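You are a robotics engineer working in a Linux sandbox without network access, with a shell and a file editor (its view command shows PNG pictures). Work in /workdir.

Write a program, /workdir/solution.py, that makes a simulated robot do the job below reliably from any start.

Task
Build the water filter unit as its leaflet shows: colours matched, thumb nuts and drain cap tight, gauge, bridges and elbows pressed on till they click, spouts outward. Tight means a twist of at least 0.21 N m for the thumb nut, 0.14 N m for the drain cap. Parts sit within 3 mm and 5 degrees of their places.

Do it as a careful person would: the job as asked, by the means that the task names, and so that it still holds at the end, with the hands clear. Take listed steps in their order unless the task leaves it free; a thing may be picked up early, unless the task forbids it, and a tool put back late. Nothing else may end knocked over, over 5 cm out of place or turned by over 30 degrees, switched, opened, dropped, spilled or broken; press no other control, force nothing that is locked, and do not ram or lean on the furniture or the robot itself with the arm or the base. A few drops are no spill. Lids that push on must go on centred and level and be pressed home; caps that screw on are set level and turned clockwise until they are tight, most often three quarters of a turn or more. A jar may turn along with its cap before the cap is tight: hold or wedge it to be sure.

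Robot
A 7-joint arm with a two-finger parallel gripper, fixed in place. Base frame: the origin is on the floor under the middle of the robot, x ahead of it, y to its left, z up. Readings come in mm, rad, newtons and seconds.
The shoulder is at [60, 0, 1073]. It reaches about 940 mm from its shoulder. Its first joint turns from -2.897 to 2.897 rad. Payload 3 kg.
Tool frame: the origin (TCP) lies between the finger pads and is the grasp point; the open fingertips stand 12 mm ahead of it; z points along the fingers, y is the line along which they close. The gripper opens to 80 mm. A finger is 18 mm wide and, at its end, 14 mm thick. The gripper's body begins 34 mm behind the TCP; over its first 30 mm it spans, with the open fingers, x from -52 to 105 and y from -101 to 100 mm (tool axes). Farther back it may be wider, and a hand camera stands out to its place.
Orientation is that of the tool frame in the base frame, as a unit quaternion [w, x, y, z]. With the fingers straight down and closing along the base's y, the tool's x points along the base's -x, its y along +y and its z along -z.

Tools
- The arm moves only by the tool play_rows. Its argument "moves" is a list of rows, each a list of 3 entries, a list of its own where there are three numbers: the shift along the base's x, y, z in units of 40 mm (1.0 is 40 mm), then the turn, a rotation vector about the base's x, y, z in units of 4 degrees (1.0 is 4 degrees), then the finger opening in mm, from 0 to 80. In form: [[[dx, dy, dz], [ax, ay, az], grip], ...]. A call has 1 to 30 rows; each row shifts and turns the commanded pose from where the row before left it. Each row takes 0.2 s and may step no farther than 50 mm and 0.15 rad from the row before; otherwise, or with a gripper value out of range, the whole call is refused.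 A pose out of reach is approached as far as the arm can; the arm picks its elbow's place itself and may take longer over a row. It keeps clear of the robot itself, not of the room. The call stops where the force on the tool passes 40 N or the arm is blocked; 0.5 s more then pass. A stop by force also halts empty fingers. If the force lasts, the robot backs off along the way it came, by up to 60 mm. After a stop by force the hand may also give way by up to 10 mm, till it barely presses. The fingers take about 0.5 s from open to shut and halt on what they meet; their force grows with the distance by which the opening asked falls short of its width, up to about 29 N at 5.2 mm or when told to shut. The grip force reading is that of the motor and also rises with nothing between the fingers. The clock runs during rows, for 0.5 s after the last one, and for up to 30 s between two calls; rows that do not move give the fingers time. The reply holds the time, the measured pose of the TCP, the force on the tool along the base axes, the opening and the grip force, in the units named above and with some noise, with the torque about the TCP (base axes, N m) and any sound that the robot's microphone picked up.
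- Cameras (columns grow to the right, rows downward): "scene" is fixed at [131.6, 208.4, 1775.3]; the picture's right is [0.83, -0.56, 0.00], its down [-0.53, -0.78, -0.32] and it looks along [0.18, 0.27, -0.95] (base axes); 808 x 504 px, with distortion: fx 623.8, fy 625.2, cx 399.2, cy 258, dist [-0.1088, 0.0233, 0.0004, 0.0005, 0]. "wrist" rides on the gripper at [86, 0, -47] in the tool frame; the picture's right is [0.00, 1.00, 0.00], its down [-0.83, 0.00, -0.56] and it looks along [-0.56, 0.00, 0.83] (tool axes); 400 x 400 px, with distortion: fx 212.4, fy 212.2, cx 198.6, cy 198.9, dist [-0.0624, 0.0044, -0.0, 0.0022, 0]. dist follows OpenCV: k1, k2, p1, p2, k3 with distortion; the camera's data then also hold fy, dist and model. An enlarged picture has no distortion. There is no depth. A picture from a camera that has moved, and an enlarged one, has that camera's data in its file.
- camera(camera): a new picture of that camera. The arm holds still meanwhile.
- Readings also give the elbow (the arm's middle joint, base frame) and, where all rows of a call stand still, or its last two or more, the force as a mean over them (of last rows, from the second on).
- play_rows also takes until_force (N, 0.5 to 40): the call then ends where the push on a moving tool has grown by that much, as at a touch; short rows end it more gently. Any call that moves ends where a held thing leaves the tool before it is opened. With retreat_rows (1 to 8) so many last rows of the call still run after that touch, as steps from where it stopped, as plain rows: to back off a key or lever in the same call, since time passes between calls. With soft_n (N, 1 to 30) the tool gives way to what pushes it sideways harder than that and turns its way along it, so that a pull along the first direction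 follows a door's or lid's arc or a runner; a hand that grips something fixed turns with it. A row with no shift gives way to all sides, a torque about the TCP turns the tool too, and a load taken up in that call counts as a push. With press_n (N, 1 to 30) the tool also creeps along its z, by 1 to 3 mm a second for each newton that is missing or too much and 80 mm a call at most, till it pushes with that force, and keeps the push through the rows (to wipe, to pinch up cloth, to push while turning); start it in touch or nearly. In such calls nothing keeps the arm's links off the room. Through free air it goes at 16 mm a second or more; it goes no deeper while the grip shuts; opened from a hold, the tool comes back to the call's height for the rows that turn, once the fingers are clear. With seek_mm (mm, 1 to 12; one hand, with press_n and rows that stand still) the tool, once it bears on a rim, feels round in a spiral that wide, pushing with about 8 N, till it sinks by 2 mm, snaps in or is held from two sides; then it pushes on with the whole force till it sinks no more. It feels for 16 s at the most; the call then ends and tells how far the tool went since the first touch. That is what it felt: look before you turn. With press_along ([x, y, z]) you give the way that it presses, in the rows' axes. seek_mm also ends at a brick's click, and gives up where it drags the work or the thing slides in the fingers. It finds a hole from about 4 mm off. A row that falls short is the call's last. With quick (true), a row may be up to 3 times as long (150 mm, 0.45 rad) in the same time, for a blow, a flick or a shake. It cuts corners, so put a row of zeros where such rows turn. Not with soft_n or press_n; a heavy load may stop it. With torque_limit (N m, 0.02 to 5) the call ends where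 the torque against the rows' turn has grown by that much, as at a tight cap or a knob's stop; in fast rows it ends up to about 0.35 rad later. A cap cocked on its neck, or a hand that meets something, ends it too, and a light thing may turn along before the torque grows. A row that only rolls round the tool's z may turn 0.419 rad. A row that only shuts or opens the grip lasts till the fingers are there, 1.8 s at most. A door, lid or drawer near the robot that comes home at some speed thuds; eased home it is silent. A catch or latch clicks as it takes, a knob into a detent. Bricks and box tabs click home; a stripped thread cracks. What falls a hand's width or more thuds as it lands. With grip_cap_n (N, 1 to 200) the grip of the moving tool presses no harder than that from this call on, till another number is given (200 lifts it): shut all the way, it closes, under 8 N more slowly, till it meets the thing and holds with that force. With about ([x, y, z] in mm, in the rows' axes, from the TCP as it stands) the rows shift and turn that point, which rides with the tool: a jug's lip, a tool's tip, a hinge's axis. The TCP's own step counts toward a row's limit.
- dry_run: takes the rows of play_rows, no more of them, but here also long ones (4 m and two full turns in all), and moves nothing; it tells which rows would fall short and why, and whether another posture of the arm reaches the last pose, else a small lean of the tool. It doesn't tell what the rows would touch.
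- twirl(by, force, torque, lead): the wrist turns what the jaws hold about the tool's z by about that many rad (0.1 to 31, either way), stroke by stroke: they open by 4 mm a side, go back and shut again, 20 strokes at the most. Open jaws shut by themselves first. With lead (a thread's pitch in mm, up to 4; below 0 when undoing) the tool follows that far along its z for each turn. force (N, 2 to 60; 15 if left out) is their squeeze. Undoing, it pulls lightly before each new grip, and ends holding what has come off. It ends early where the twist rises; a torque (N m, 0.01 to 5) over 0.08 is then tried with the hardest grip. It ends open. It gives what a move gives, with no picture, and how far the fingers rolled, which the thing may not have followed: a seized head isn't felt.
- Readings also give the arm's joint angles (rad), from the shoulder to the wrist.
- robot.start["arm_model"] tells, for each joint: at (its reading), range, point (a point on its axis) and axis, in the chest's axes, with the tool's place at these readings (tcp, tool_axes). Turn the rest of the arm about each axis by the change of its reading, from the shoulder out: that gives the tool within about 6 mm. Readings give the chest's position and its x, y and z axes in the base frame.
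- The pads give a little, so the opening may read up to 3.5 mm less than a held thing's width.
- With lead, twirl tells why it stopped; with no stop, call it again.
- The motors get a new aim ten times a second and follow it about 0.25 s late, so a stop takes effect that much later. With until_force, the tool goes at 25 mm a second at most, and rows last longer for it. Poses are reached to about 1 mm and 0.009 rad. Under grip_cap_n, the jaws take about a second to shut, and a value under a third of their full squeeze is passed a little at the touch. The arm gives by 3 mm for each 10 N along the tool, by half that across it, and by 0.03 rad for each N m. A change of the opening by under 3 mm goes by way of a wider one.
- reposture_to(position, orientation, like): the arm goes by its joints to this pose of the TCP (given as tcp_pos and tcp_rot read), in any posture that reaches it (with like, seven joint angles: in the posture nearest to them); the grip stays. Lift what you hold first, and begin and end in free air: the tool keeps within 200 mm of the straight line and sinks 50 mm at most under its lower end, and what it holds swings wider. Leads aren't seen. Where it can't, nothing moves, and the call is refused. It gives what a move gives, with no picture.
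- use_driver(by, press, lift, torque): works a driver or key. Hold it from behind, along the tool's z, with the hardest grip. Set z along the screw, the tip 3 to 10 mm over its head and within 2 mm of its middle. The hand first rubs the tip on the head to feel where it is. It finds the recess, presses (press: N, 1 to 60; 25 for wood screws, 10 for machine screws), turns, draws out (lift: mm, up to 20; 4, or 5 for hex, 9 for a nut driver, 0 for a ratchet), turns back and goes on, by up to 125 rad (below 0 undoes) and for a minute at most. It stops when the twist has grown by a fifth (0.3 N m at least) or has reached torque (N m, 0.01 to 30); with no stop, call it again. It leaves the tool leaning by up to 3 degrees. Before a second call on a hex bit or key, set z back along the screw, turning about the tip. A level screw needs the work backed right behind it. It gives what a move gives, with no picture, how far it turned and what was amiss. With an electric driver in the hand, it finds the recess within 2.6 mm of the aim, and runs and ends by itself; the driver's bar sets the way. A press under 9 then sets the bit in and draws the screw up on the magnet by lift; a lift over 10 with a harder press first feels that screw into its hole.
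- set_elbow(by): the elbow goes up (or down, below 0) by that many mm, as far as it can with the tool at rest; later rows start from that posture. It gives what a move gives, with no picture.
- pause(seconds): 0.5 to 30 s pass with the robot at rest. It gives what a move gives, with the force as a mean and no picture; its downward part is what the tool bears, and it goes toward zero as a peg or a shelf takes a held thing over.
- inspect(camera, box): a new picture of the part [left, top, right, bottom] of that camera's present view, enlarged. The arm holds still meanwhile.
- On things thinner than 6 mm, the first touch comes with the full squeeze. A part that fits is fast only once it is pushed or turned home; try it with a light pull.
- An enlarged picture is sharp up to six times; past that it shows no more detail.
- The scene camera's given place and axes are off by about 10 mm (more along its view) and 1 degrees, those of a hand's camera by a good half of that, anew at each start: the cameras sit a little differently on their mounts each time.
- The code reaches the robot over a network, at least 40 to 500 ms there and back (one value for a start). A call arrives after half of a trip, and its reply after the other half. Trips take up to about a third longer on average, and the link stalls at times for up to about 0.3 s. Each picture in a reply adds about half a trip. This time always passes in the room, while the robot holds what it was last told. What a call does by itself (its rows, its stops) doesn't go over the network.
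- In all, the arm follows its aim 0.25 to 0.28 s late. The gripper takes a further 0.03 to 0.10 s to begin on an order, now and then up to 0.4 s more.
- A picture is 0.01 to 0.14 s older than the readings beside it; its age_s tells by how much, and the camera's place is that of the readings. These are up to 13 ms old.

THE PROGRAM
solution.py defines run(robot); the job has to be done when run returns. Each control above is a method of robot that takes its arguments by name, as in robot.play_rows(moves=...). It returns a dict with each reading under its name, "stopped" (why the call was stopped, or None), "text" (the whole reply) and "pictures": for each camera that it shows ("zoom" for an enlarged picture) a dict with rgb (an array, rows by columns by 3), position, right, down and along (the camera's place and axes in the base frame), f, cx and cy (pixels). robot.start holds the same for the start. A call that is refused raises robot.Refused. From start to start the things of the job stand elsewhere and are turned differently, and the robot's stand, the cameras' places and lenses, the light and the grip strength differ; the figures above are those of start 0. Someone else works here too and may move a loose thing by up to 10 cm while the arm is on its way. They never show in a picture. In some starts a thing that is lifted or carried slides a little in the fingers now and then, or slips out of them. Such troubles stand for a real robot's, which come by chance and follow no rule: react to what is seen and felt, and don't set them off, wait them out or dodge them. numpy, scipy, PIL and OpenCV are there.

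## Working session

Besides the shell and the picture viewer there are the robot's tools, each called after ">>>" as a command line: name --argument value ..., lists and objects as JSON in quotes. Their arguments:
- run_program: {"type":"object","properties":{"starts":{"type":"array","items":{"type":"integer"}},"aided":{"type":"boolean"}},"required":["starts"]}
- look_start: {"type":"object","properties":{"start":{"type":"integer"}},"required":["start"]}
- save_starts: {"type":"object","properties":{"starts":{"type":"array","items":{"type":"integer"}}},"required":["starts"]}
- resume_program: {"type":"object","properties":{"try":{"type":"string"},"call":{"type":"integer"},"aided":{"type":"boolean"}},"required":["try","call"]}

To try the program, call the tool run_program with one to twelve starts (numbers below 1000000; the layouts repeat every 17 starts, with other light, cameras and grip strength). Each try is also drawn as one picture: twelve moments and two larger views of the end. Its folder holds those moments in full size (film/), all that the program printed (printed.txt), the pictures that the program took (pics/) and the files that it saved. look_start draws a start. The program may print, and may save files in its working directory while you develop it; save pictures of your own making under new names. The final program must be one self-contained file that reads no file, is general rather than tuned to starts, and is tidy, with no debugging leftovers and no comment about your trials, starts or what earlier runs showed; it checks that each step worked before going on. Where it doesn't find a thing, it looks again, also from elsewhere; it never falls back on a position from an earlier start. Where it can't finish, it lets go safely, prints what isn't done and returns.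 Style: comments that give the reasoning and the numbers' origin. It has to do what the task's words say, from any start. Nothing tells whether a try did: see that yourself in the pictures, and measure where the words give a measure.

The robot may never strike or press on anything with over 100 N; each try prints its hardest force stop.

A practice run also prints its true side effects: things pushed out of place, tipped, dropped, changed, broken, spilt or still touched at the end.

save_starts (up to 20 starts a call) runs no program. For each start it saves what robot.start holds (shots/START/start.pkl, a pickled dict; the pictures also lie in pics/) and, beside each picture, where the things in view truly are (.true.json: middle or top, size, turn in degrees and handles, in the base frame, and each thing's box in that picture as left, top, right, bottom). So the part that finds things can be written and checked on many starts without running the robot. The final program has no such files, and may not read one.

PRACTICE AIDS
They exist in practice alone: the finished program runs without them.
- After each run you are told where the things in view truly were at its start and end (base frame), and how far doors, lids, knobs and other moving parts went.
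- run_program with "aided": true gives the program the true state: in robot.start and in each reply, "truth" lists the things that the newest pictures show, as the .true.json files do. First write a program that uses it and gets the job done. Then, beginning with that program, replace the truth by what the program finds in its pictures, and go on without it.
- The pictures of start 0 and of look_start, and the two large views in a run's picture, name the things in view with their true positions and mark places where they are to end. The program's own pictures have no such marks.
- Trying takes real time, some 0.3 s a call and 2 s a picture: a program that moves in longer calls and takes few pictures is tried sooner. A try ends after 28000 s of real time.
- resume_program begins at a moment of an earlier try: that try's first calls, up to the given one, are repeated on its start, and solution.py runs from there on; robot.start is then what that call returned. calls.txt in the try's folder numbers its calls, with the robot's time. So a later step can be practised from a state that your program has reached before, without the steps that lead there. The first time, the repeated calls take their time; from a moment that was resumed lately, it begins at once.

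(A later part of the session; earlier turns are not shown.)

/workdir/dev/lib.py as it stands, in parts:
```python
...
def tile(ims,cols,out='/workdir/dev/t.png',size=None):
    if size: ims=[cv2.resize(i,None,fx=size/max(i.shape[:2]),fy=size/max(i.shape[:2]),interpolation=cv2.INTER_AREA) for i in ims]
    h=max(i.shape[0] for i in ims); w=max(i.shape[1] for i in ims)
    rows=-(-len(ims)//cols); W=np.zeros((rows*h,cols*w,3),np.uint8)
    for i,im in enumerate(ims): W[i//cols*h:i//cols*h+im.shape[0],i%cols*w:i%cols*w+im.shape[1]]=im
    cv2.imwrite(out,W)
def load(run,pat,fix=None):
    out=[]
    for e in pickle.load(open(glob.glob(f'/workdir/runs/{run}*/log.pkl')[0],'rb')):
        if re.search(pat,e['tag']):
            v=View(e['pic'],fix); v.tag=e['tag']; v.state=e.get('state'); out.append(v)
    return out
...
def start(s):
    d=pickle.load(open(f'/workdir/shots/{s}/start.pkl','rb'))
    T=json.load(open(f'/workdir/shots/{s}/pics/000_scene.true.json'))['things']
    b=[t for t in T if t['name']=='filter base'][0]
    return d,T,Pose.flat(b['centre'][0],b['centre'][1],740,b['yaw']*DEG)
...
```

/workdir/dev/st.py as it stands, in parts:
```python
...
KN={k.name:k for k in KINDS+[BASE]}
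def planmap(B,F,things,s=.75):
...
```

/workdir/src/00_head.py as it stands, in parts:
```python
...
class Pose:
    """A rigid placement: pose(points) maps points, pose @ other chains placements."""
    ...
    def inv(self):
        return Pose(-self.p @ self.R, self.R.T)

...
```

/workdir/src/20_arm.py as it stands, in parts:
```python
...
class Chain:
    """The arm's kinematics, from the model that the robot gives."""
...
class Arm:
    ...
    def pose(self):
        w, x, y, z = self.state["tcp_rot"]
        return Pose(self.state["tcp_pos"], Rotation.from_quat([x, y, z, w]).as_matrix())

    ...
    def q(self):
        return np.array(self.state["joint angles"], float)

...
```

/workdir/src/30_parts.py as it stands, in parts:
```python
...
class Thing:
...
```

```bash
cd /workdir && cat dev/lib.py dev/pl.py dev/st.py dev/ff.py; ls dev runs shots | head -120
```

```text
import glob, pickle, re, json, sys
for f in sorted(glob.glob('/workdir/src/*.py')): exec(compile(open(f).read(),f,'exec'))
np.set_printoptions(precision=2,suppress=True,linewidth=170)
def draw(view,solids,paints=None,k=1,tag=''):
    im=cv2.resize(view.rgb[...,::-1],None,fx=k,fy=k,interpolation=cv2.INTER_CUBIC)
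    paints=paints or list({s.colour for s in solids if s.colour})
    try:
        P,N,C=outline(view,solids,paints)
        for u in view.project(P): cv2.circle(im,tuple(int(round(((a+.5)*k-.5)*16)) for a in u),14,(255,0,255),-1,cv2.LINE_AA,4)
    except ValueError: pass
    cv2.putText(im,tag,(3,12),0,.45,(0,255,255),1)
    return im
def tile(ims,cols,out='/workdir/dev/t.png',size=None):
    if size: ims=[cv2.resize(i,None,fx=size/max(i.shape[:2]),fy=size/max(i.shape[:2]),interpolation=cv2.INTER_AREA) for i in ims]
    h=max(i.shape[0] for i in ims); w=max(i.shape[1] for i in ims)
    rows=-(-len(ims)//cols); W=np.zeros((rows*h,cols*w,3),np.uint8)
    for i,im in enumerate(ims): W[i//cols*h:i//cols*h+im.shape[0],i%cols*w:i%cols*w+im.shape[1]]=im
    cv2.imwrite(out,W)
def load(run,pat,fix=None):
    out=[]
    for e in pickle.load(open(glob.glob(f'/workdir/runs/{run}*/log.pkl')[0],'rb')):
        if re.search(pat,e['tag']):
            v=View(e['pic'],fix); v.tag=e['tag']; v.state=e.get('state'); out.append(v)
    return out
def shape_fit(views,make,x0,reaches=(2,1.2,.8,.5),paints=None,prior=3.0,label=''):
    """make(x)->placed solids; gradient edges where the paint isn't a known one."""
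    x0=np.array(x0,float); x=x0.copy()
    for reach in reaches:
        S=make(x); M=[]
        for v in views:
            try: P,N,C=outline(v,S,paints or list({s.colour for s in S if s.colour}))
            except ValueError: continue
            if len(P)<5: continue
            uv=v.project(P); sc=v.px_per_mm(P.mean(0)); R=int(max(2,reach*sc))
            own=np.argmin([np.abs((P@s.faces[:,:3].T+s.faces[:,3]).max(1))+np.array([abs(cv2.pointPolygonTest(h,tuple(map(float,u)),True)) for u in uv]) for s in S for h in [cv2.convexHull(v.project(s.points).astype(np.float32))]],axis=0)
            st=np.arange(-R-3,R+4); rgb=v.sample(uv[:,None]+N[:,None]*st[:,None])
            g=np.linalg.norm(gaussian_filter1d(rgb,.8,axis=1,order=1),axis=2)
            k=np.argmax(g[:,3:-3]*(1-.4*abs(st[3:-3])/R),1)+3; r=np.arange(len(k))
            a,b,c=g[r,k-1],g[r,k],g[r,k+1]; o=st[k]+np.clip(.5*(c-a)/np.maximum(2*b-a-c,1e-6),-.7,.7); f=b>2.5
            kn=np.isin(C,list(HUES))
            if kn.any(): o[kn],f[kn]=find_edges(v,uv[kn],N[kn],C[kn],R)
            M.append((v,own[f],(uv+N*o[:,None])[f],sc))
        def res(x):
            S=make(x); out=[]
            for v,own,E,sc in M:
                H=[cv2.convexHull(v.project(s.points).astype(np.float32)) for s in S]
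                out+=[cv2.pointPolygonTest(H[i],(float(e[0]),float(e[1])),True)/sc for i,e in zip(own,E)]
            return np.array(out)
        for it in range(3):
            r=res(x); J=np.column_stack([(res(x+d)-r)/.05 for d in np.eye(len(x))*.05])
            w=1/(1+(r/(reach*.4))**2)**2/.15**2*.2
            H=J.T*w@J+np.eye(len(x))/prior**2
            x=x-np.linalg.solve(H,J.T@(w*r)+(x-x0)/prior**2)
    print(label,x,'\n     sd',np.sqrt(np.diag(np.linalg.inv(H))),'med',np.median(abs(r)).round(3),len(r))
    return x
def start(s):
    d=pickle.load(open(f'/workdir/shots/{s}/start.pkl','rb'))
    T=json.load(open(f'/workdir/shots/{s}/pics/000_scene.true.json'))['things']
    b=[t for t in T if t['name']=='filter base'][0]
    return d,T,Pose.flat(b['centre'][0],b['centre'][1],740,b['yaw']*DEG)
def scene_fix(v,T):
    P=np.array([t['centre'] for t in T if t['size'][2]<31 and 'box' in t]); U=np.array([[(t['box'][0]+t['box'][2])/2-.5,(t['box'][1]+t['box'][3])/2-.5] for t in T if t['size'][2]<31 and 'box' in t])
    r=least_squares(lambda x:np.append((v.project(P,v.given.nudged(x))-U).ravel(),x/[10,10,15,.02,.02,.02]*.5),np.zeros(6),loss='soft_l1')
    return r.x
def tp(st):
    w,x,y,z=st['tcp_rot']; return Pose(st['tcp_pos'],Rotation.from_quat([x,y,z,w]).as_matrix())
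def getlog(run):
    return pickle.load(open(sorted(glob.glob(f'/workdir/runs/{run}/log.pkl'))[-1],'rb'))
def unpack(p): return {**p,'rgb':cv2.imdecode(p['rgb'],1)}
def shots(L,pat='.',cal=None):
    """Views of the calls whose stack matches pat; cal = dict(fix, offset, gain)."""
    out=[]; st=None
    for i,(name,kw,r,where) in enumerate(L['calls']):
        if 'tcp_pos' in r: st=r
        if r.get('pictures') and re.search(pat,' '.join(where)):
            for cam,p in r['pictures'].items():
                p=unpack(p); hand=kw.get('camera',cam)=='wrist'
                if cal and hand: p['position']=p['position']-cal['offset']
                v=View(p,cal['fix'] if cal and hand else None); v.tool=tp(st); v.state=st; v.i=i; v.tag='%d %s'%(i,' '.join(where[1:3])); v.age=p.get('age_s'); v.truth=r.get('truth')
                if hand: v.hiders=placed(finger_solids(st['width']),v.tool,hide=True)
                v.balance(cal['gain'] if cal and hand else None); out.append(v)
    return out
KN={k.name:k for k in KINDS+[BASE]}
def runof(s): return '01%d_start%d'%(7 if s<6 else 8,s)
def things_of(run,L=None):
    import os
    f=f'/workdir/runs/{run}/known.pkl'
    return [Thing(KN[n],Pose(p,R)) for n,p,R in (pickle.load(open(f,'rb')) if os.path.exists(f) else (L or getlog(run))['things'])]
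exec(open('/workdir/dev/lib.py').read())
import time
class R: 
    def __init__(s,st): s.start=st
def world(s):
    D=pickle.load(open(f'/workdir/dev/lay{s}.pkl','rb'))
    arm=Arm(R(D['start'])); b=Bench(arm.chain.shoulder); K=[Thing(KN[n],Pose(p,Rm)) for n,p,Rm in D['things']]
    b.base=K[0]; b.loose=K[1:]; b.furniture=D['furniture']
    b.area=cv2.convexHull(np.float32([t.pose.p[:2] for t in K]))
    return b,Planner(Pilot(arm,b))
if __name__=='__main__':
  for s in map(int,sys.argv[1:]):
    b,P=world(s); out=[]; t=time.time(); steps=leaflet(list(CARTRIDGES)); Bi=b.base.pose.inv()
    for n in range(40):
        if not steps: break
        m=P.next_move(steps); th=m.thing; at='%s(%d,%d)'%(th.kind.name[:7],*Bi(th.pose.p)[:2])
        if m.cost==np.inf:
            out.append('**STUCK '+at); m.step=next(x for x in steps[0] if x.kind is th.kind)
        elif m.cost>.8 or not m.step: out.append(at+('' if m.step else '>(%d,%d)'%tuple(Bi(m.goal.p)[:2]))+' %.1f+%.1f L%d'%(m.pick.cost,m.place.cost,180-m.pick.tool.tilt/DEG+.5))
        b.loose.remove(th)
        if m.step:
            steps[0].remove(m.step); b.fitted.append(Thing(th.kind,b.base.pose@m.step.seat)); steps=[g for g in steps if g]
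        else: b.loose.append(Thing(th.kind,m.goal))
    print(s,'%.0fs'%(time.time()-t),*out,sep='; ',flush=True)
exec(open('/workdir/dev/lib.py').read())
import time
KN={k.name:k for k in KINDS+[BASE]}
def planmap(B,F,things,s=.75):
    im=np.zeros((int(760*s),int(1100*s),3),np.uint8)
    def px(p): q=B.inv()(p); return (int((q[0]+620)*s),int((480-q[1])*s))
    def col(z): return cv2.applyColorMap(np.uint8([[np.clip((z-B.p[2])/300*255+30,0,255)]]),cv2.COLORMAP_JET)[0,0].tolist()
    for x,y,yaw,a,b,r,top in sorted(np.vstack([F]+[columns_of(t.solids) for t in things]).tolist(),key=lambda c:c[6]):
        P=Pose.flat(x,y,0,yaw); c=col(top)
        pts=np.array([px(P([sa*a+r*np.cos(t),sb*b+r*np.sin(t),0])) for sa in(-1,1) for sb in(-1,1) for t in np.arange(16)*np.pi/8])
        cv2.fillConvexPoly(im,cv2.convexHull(pts),c)
    for t in things: cv2.circle(im,px(t.pose.p),2,(255,255,255),-1)
    return im
if __name__=='__main__':
  ims=[]
  for run in sys.argv[1:]:
    L=getlog(run); cal=L['survey']; B=Pose(*cal['base'])
    V=shots(L,'survey',cal); t=time.time()
    K=[Thing(KN[n],Pose(p,R)) for n,p,R in pickle.load(open(f'/workdir/runs/{run}/known.pkl','rb'))]
    P=np.vstack([stereo_points(V[i:i+3],B.p[2]) for i in range(0,len(V),3)])
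    F=furniture_columns(P,B,np.vstack([columns_of(k.solids) for k in K]))
    print(len(P),len(F),time.time()-t)
    ims.append(planmap(B,F,K))
  tile(ims,2)
exec(open('/workdir/dev/lib.py').read())
import os
for s in map(int,sys.argv[1:]):
    run=runof(s); D=pickle.load(open(f'/workdir/dev/lay{s}.pkl','rb')); known=things_of(run); B=known[0].pose
    f=f'/workdir/dev/pts{s}.npy'
    if not os.path.exists(f):
        L=getlog(run); V=shots(L,'survey',L['survey']); free=Search(V,known).free
        np.save(f,np.vstack([stereo_points(V[i:i+3],B.p[2],free[V[i]]) for i in range(0,len(V),3)]).astype(np.float32))
    D['furniture']=furniture_columns(np.load(f),B,np.vstack([columns_of(k.solids) for k in known]))
    pickle.dump(D,open(f'/workdir/dev/lay{s}.pkl','wb'))
dev:
armview.py
bias.py
build.sh
c2.py
cal0.py
cal1.py
cs.py
ev.py
exp2.py
exp_common.py
fa.py
fb.py
fd.py
ff.py
fing.py
fix0.pkl
fix1.pkl
geo1.py
geo2.py
hp.py
ih.py
ik.py
lay.png
lay.py
lay0.pkl
lay1.pkl
lay10.pkl
lay11.pkl
lay12.pkl
lay13.pkl
lay14.pkl
lay15.pkl
lay16.pkl
lay2.pkl
lay3.pkl
lay4.pkl
lay5.pkl
lay6.pkl
lay7.pkl
lay8.pkl
lay9.pkl
lib.py
lt.py
m0.png
m1.png
m2.png
mk.sh
mont.py
pl.py
pm.py
pts0.npy
pts1.npy
pts10.npy
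pts11.npy
pts12.npy
pts13.npy
pts14.npy
pts15.npy
pts16.npy
pts2.npy
pts3.npy
pts4.npy
pts5.npy
pts6.npy
pts7.npy
pts8.npy
pts9.npy
pv.py
rect.py
st.py
sv.py
t.png
t1.png
tile.py
tri.py
tri2.py
wrap.py

runs:
002_start0
003_start0
004_start0
005_start0
006_start0
007_start0
008_start0
009_start0
010_start0
011_start0
012_start0
013_start0
014_start0
015_start0
016_start2
016_start8
017_start0
017_start1
017_start2
017_start3
017_start4
017_start5
018_start10
018_start11
018_start12
018_start13
018_start14
018_start15
018_start16
018_start6
018_start7
018_start8
018_start9

shots:
0
1
10
11
12
```

View /workdir/start0/pics/000_scene.png

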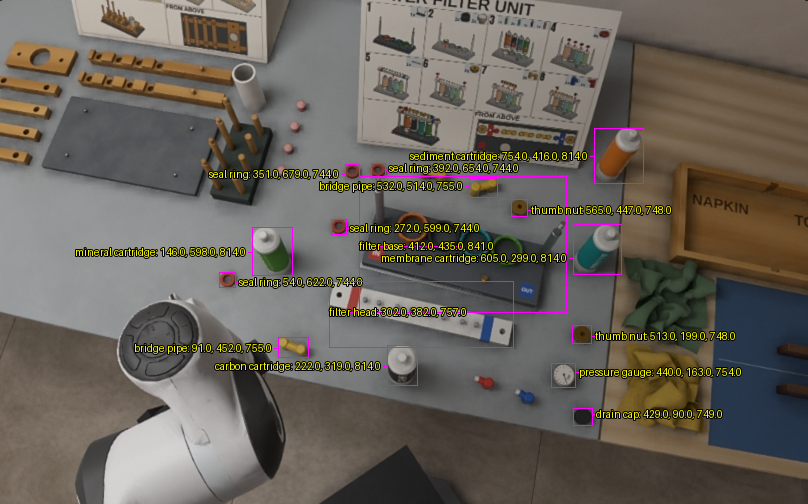

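```bash
cd /workdir && export OMP_NUM_THREADS=1 && cat dev/pm.py; python3 - <<'E'
exec(open('/workdir/dev/st.py').read().split("if __name__")[0])
ims=[]
for s in (2,8,9,10,16,13):
    D=pickle.load(open(f'/workdir/dev/lay{s}.pkl','rb')); K=[Thing(KN[n],Pose(p,Rm)) for n,p,Rm in D['things']]
    B=K[0].pose; im=planmap(B,D['furniture'],K,.7); ch=Chain(D['start']); q=B.inv()(ch.shoulder)
    for t in K[1:]:
        a=B.inv()(t.pose.p); cv2.putText(im,t.kind.name.split()[-1][:3],(int((a[0]+620)*.7)+6,int((480-a[1])*.7)-8),0,.35,(255,255,255),1)
    for r in (700,800): cv2.circle(im,(int((q[0]+620)*.7),int((480-q[1])*.7)),int(r*.7),(120,120,120),1)
    cv2.putText(im,'%d sh %s'%(s,q.round()),(5,15),0,.5,(0,255,255),1); ims.append(im)
tile(ims,2)
E
```

```text
exec(open('/workdir/dev/lib.py').read())
KN={k.name:k for k in KINDS+[BASE]}
ims=[]
for run in sys.argv[1:]:
    L=getlog(run); cal=L['survey']; B=Pose(*cal['base']); V=shots(L,'survey',cal)
    K=[Thing(KN[n],Pose(p,R)) for n,p,R in pickle.load(open(f'/workdir/runs/{run}/known.pkl','rb'))]
    seen=set(); a=[];b=[]
    for th in K[1:]:
        if th.kind.name in seen: continue
        seen.add(th.kind.name); c=th.pose(th.kind.paint_middle)
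        v=min(V,key=lambda v:np.linalg.norm(v.project(c)-[200,150])); u=v.project(c); r=18 if 'cartr' not in th.kind.name and th.kind is not HEAD else 36
        M=np.array([[70/r,0,70-u[0]*70/r],[0,70/r,70-u[1]*70/r]])
        a.append(cv2.warpAffine(v.rgb[...,::-1],M,(140,140),flags=cv2.INTER_CUBIC))
        b.append(cv2.cvtColor((cv2.warpAffine(v.paint(th.kind.paints[-1]),M,(140,140))*255).astype(np.uint8),8))
    ims+=a+b
tile(ims,12)
```

View /workdir/dev/t.png

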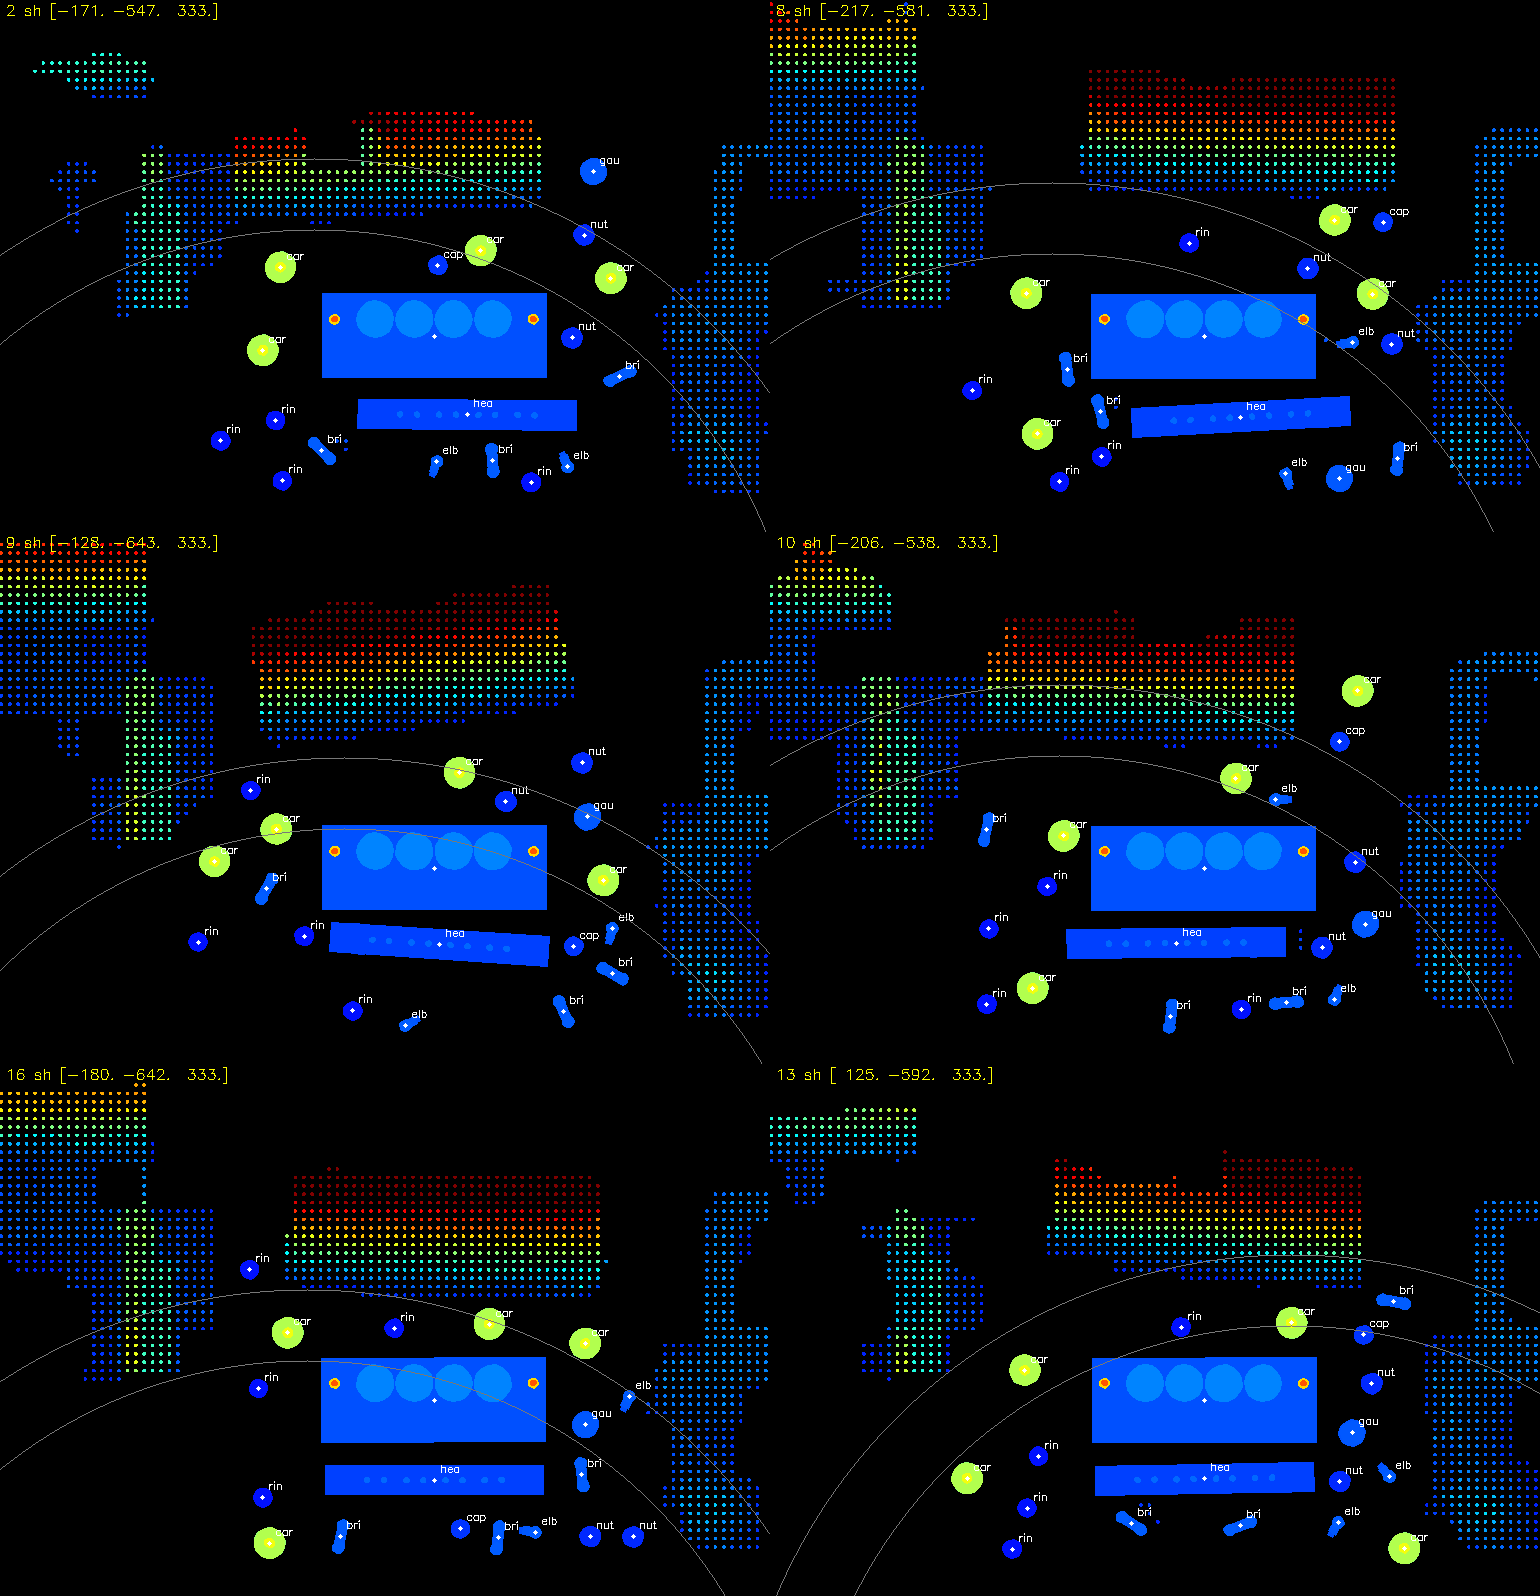

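```bash
cd /workdir && cat dev/exp2.py dev/exp_common.py; tail -40 runs/015_start0/printed.txt | cut -c1-220; python3 - <<'E'
import pickle,numpy as np
np.set_printoptions(precision=3,suppress=True)
d=pickle.load(open('/workdir/shots/0/start.pkl','rb'))
for k,v in d['arm_model'].items(): print(k,np.array(v))
E
```

```text
import pickle
np.set_printoptions(precision=2,suppress=True,linewidth=160)
B=Pose.flat(412.39,434.23,740,-48.03*DEG)
def hand(yaw): return turn(yaw*DEG*UP)@np.diag([-1.,1,-1])
class X:
    def __init__(s,robot):
        s.robot=robot; s.r=robot.start; s.log=[]; s.grip=80 if s.r['grasp_force']<5 else 0
    @property
    def pose(s):
        w,x,y,z=s.r['tcp_rot']; return Pose(s.r['tcp_pos'],Rotation.from_quat([x,y,z,w]).as_matrix())
    def call(s,name,say=None,**k):
        s.r=getattr(s.robot,name)(**k); r=s.r
        if say is not None:
            extra=[l for l in r['text'].split('\n') if not l.startswith(('time_s','tcp_','force:','torque:','width','grasp_f','joint','elbow','chest','mean force','hardest','stops so'))]
            print(say,'t',r['time_s'],B.inv()(r['tcp_pos']),'yaw %.1f'%np.degrees(s.pose.yaw),'F',r.get('mean force',r['force']),'T',r['torque'],'w',r['width'],r['grasp_force'],extra or '')
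        return r
    def go(s,p,R=None,step=40,say=None,still=0,**k):
        R=s.pose.R if R is None else R
        d=np.array(p)-s.pose.p; w=rotvec(R@s.pose.R.T)
        n=int(max(np.linalg.norm(d)/step,np.linalg.norm(w)/.12))+1
        return s.call('play_rows',say,moves=[[list(d/n/40),list(np.degrees(w)/n/4),s.grip]]*n+[[[0,0,0],[0,0,0],s.grip]]*still,**k)
    def fine(s,p,R=None):
        R=s.pose.R if R is None else R; q=Rotation.from_matrix(R).as_quat()
        for i in range(4):
            s.call('reposture_to',position=list(p),orientation=[q[3],*q[:3]],like=s.r['joint angles'])
            e=s.pose.p-p
            if np.hypot(*e[:2])<.45: break
        print('  fine',i,e,np.degrees(rotvec(s.pose.R@R.T)))
    def setgrip(s,g,say=None,**k):
        s.grip=g; return s.call('play_rows',say,moves=[[[0,0,0],[0,0,0],g]],**k)
    def still(s,n,say=None,**k): return s.call('play_rows',say,moves=[[[0,0,0],[0,0,0],s.grip]]*n,**k)
    def roll(s,ang,n,say=None,**k): return s.call('play_rows',say,moves=[[[0,0,0],[0,0,ang/4/n],s.grip]]*n,**k)
    def zoom(s,tag,P,half):
        R=s.pose.R; c=s.pose([86,0,-47.])
        A=R@np.array([[0,-.827,-.562],[1,0,0],[0,-.562,.827]])
        q=A.T@(np.array(P)-c); u=q[:2]/q[2]; r2=u@u; u=u*(1-.0624*r2+.0044*r2*r2)*212.4+198.7
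        h=min(199,max(34,half/q[2]*212)); u=np.clip(u,h,400-h)
        r=s.robot.inspect(camera='wrist',box=[int(u[0]-h),int(u[1]-h),int(u[0]+h),int(u[1]+h)])
        s.log.append(dict(tag=tag,pic=r['pictures']['zoom'],state={k:v for k,v in s.r.items() if k not in('pictures','truth')}))
        s.save()
    def save(s): pickle.dump(s.log,open('log.pkl','wb'))
    def pick(s,name,xy,z,yaw,width,top=1000):
        s.grip=min(80,width+16)
        s.go([*s.pose.p[:2],top]); s.go([*xy,top],hand(yaw)); s.go([*xy,740+z+25]); s.go([*xy,740+z+1],step=10); s.fine(np.array([*xy,740+z]),hand(yaw))
        s.zoom(name+'_pre',s.pose.p-[0,0,5],35)
        s.setgrip(0,name+' shut'); s.go(s.pose.p+[0,0,20],step=10); s.go([*xy,top],say='lifted')
    def over(s,name,p,yaw,top=1000):
        s.go([*p[:2],top],hand(yaw)); s.go(p+[0,0,20]); s.go(p+[0,0,1],step=10); s.fine(p,hand(yaw)); s.zoom(name+'_over',s.pose.p-[0,0,8],35)
import numpy as np, pickle, time
from scipy.spatial.transform import Rotation as Ro
np.set_printoptions(precision=2,suppress=True,linewidth=160)
def rot(r):
    w,x,y,z=r['tcp_rot']; return Ro.from_quat([x,y,z,w]).as_matrix()
def down(yaw,tilt=0):
    return Ro.from_euler('z',yaw,degrees=True).as_matrix()@np.diag([-1.,1,-1])@Ro.from_euler('y',tilt,degrees=True).as_matrix()
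CAM=np.array([86,0,-47.])
class X:
    def __init__(s,robot):
        s.robot=robot; s.r=robot.start; s.log=[]; s.grip=80
        s.p=np.array(s.r['tcp_pos']); s.R=rot(s.r)
    def go(s,p,R=None,step=40,still=1,**kw):
        R=s.R if R is None else R
        d=np.array(p)-s.p; w=Ro.from_matrix(R@s.R.T).as_rotvec()
        n=int(max(np.linalg.norm(d)/step,np.linalg.norm(w)/.12))+1
        rows=[[list(d/n/40),list(np.degrees(w)/n/4),s.grip]]*n+[[[0,0,0],[0,0,0],s.grip]]*still
        while rows:
            s.r=s.robot.play_rows(moves=rows[:30],**kw); rows=rows[30:]
        s.p=np.array(p,float); s.R=R
        print('go',s.p,'err',s.r['tcp_pos']-s.p,np.degrees(Ro.from_matrix(rot(s.r)@R.T).as_rotvec()),s.r['stopped'])
        return s.r
    def zoom(s,tag,P,half):
        R=rot(s.r); c=np.array(s.r['tcp_pos'])+R@CAM
        A=R@np.array([[0,-.827,-.562],[1,0,0],[0,-.562,.827]])
        q=A.T@(np.array(P)-c); u=q[:2]/q[2]; r2=u@u; u=u*(1-.0624*r2+.0044*r2*r2)*212.4+198.7
        h=max(34,half/q[2]*212); u=np.clip(u,h,400-h)
        r=s.robot.inspect(camera='wrist',box=[int(u[0]-h),int(u[1]-h),int(u[0]+h),int(u[1]+h)])
        s.log.append(dict(tag=tag,pic=r['pictures']['zoom'],state={k:v for k,v in s.r.items() if k not in('pictures','truth')}))
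    def cam(s,tag,name='wrist'):
        r=s.robot.camera(camera=name)
        s.log.append(dict(tag=tag,pic=r['pictures'][name],state={k:v for k,v in s.r.items() if k not in('pictures','truth')}))
    def save(s): pickle.dump(s.log,open('log.pkl','wb'))
  fine 0 [0.08 0.15 0.2 ] [-0.1  -0.05  0.05]
regrip t 745.1 [141.42  24.4  203.1 ] yaw -129.9 F [-0.06, 0.25, 0.19] T [-0.16, -0.07, 0.05] w 28.8 29.0 
       [([526.0, 346.0, 934.0], -141.0)]
lim 0.35 t 753.5 [140.98  24.66 203.1 ] yaw -174.5 F [-2.0, 2.8, 0.9] T [-0.03, 0.0, 0.28] w 29.4 29.1 
       [([526.0, 346.0, 934.0], -146.0)]
up t 755.7 [141.34  24.46 203.  ] yaw -175.1 F [-0.1, 0.13, 0.1] T [-0.03, 0.03, 0.03] w 42.4 0.1 
back t 757.7 [141.14  24.38 202.4 ] yaw -129.9 F [0.4, -0.2, 0.5] T [0.0, 0.02, 0.03] w 42.4 0.1 
  fine 2 [-0.02  0.05  0.3 ] [ 0.05 -0.1   0.05]
regrip t 761.3 [141.49  24.33 203.3 ] yaw -129.9 F [0.51, 0.01, 0.2] T [-0.02, 0.01, -0.16] w 28.4 29.3 
       [([526.0, 346.0, 934.0], -146.0)]
lim 0.4 t 762.6 [141.41  24.54 203.3 ] yaw -132.0 F [0.2, 0.1, 0.7] T [0.03, 0.02, -0.21] w 28.4 28.6 ['stopped in row 3: the torque grew by the amount asked; the commanded pose is now the measured one']
       [([526.0, 346.0, 934.0], -146.0)]
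up t 764.5 [141.42  24.4  201.8 ] yaw -131.8 F [-0.6, 0.1, 0.2] T [-0.01, 0.02, -0.02] w 42.5 0.1 
back t 765.3 [140.36  24.27 204.5 ] yaw -129.9 F [-0.4, -0.2, -0.1] T [-0.02, -0.02, 0.01] w 42.5 0.1 
  fine 0 [-0.02  0.15  0.4 ] [ 0.15 -0.06 -0.1 ]
regrip t 767.7 [141.35  24.32 203.5 ] yaw -130.1 F [0.02, -0.05, 0.1] T [0.14, 0.1, 0.06] w 28.6 29.1 
       [([526.0, 346.0, 934.0], -146.0)]
lim 0.5 t 776.0 [140.57  24.35 203.4 ] yaw -174.7 F [-1.9, 1.4, -0.9] T [-0.03, 0.0, 0.25] w 29.2 28.9 
       [([526.0, 346.0, 934.0], -147.0)]
up t 778.1 [141.    24.23 201.2 ] yaw -174.8 F [0.3, 0.3, 0.0] T [-0.03, 0.03, -0.01] w 42.7 0.0 
back t 780.2 [142.02  25.06 200.  ] yaw -130.1 F [-1.2, -0.4, 0.1] T [-0.02, -0.03, 0.0] w 42.7 0.1 
  fine 3 [ 0.68  0.15 -0.3 ] [0.1  0.05 0.16]
regrip t 785.1 [141.54  24.83 200.8 ] yaw -129.9 F [-0.48, 0.07, 0.22] T [-0.09, -0.2, -0.12] w 28.5 29.3 
       [([526.0, 346.0, 934.0], -147.0)]
low lim 0.3 t 786.4 [141.46  24.89 200.8 ] yaw -132.5 F [-0.8, 0.1, 0.9] T [0.04, 0.07, 0.02] w 28.5 28.7 ['stopped in row 4: the torque grew by the amount asked; the commanded pose is now the measured one']
       [([526.0, 346.0, 934.0], -147.0)]
up t 788.4 [141.46  24.89 200.8 ] yaw -132.5 F [0.0, -0.2, 0.1] T [-0.01, 0.0, 0.02] w 42.8 0.0 
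back t 789.2 [141.17  25.02 199.3 ] yaw -129.7 F [-1.2, 0.4, 0.2] T [-0.01, 0.01, -0.01] w 42.8 0.0 
  fine 3 [0.28 0.45 0.  ] [ 0.05 -0.1   0.16]
regrip t 793.4 [141.46  24.89 200.3 ] yaw -129.9 F [0.16, -0.21, -0.04] T [-0.08, -0.18, -0.05] w 28.8 28.5 
       [([526.0, 346.0, 934.0], -147.0)]
low lim 0.4 t 795.0 [141.54  24.68 200.4 ] yaw -133.6 F [-1.2, 0.1, -0.8] T [-0.07, -0.07, -0.17] w 28.9 28.8 ['stopped in row 4: the torque grew by the amount asked; the commanded pose is now the measured one']
       [([526.0, 346.0, 934.0], -148.0)]
up t 797.1 [141.54  24.68 200.3 ] yaw -133.4 F [0.5, -1.1, -0.8] T [0.0, -0.01, 0.01] w 41.9 0.0 
back t 797.9 [141.23  25.23 200.4 ] yaw -129.9 F [-0.1, -0.2, 0.6] T [0.04, 0.02, -0.02] w 41.9 0.1 
  fine 0 [-0.12 -0.05  0.1 ] [0.   0.   0.05]
regrip t 799.7 [141.49  24.33 200.5 ] yaw -129.9 F [0.34, -0.26, 0.27] T [-0.07, -0.16, -0.03] w 28.5 28.9 
       [([526.0, 346.0, 934.0], -148.0)]
low lim 0.5 t 808.5 [140.92  24.44 200.5 ] yaw -174.7 F [-1.9, 1.2, -0.3] T [0.09, -0.02, 0.13] w 29.1 29.0 
       [([526.0, 346.0, 934.0], -149.0)]
at [ 1.157 -0.481  0.519  2.652  0.289  0.935  1.451]
range [[-2.862  2.862]
 [-1.728  1.728]
 [-2.862  2.862]
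 [ 0.105  3.037]
 [-2.862  2.862]
 [-0.576  3.124]
 [-3.648  2.077]]
point [[  60.     0.     0. ]
 [  60.     0.     0. ]
 [   1.2 -133.9  280.1]
 [ -10.8  -59.3  313.3]
 [   8.3  297.   149. ]
 [   8.3  297.   149. ]
 [  18.8  384.4   42. ]]
axis [[ 0.     0.     1.   ]
 [-0.916  0.402  0.   ]
 [-0.186 -0.424  0.886]
 [-0.972 -0.054 -0.23 ]
 [ 0.096  0.799 -0.593]
 [-0.993  0.119  0.   ]
 [ 0.     0.    -1.   ]]
slides [False False False False False False False]
tcp [ 18.8 384.4 -58. ]
tool_axes [[-1.  0.  0.]
 [ 0.  1.  0.]
 [ 0.  0. -1.]]
```

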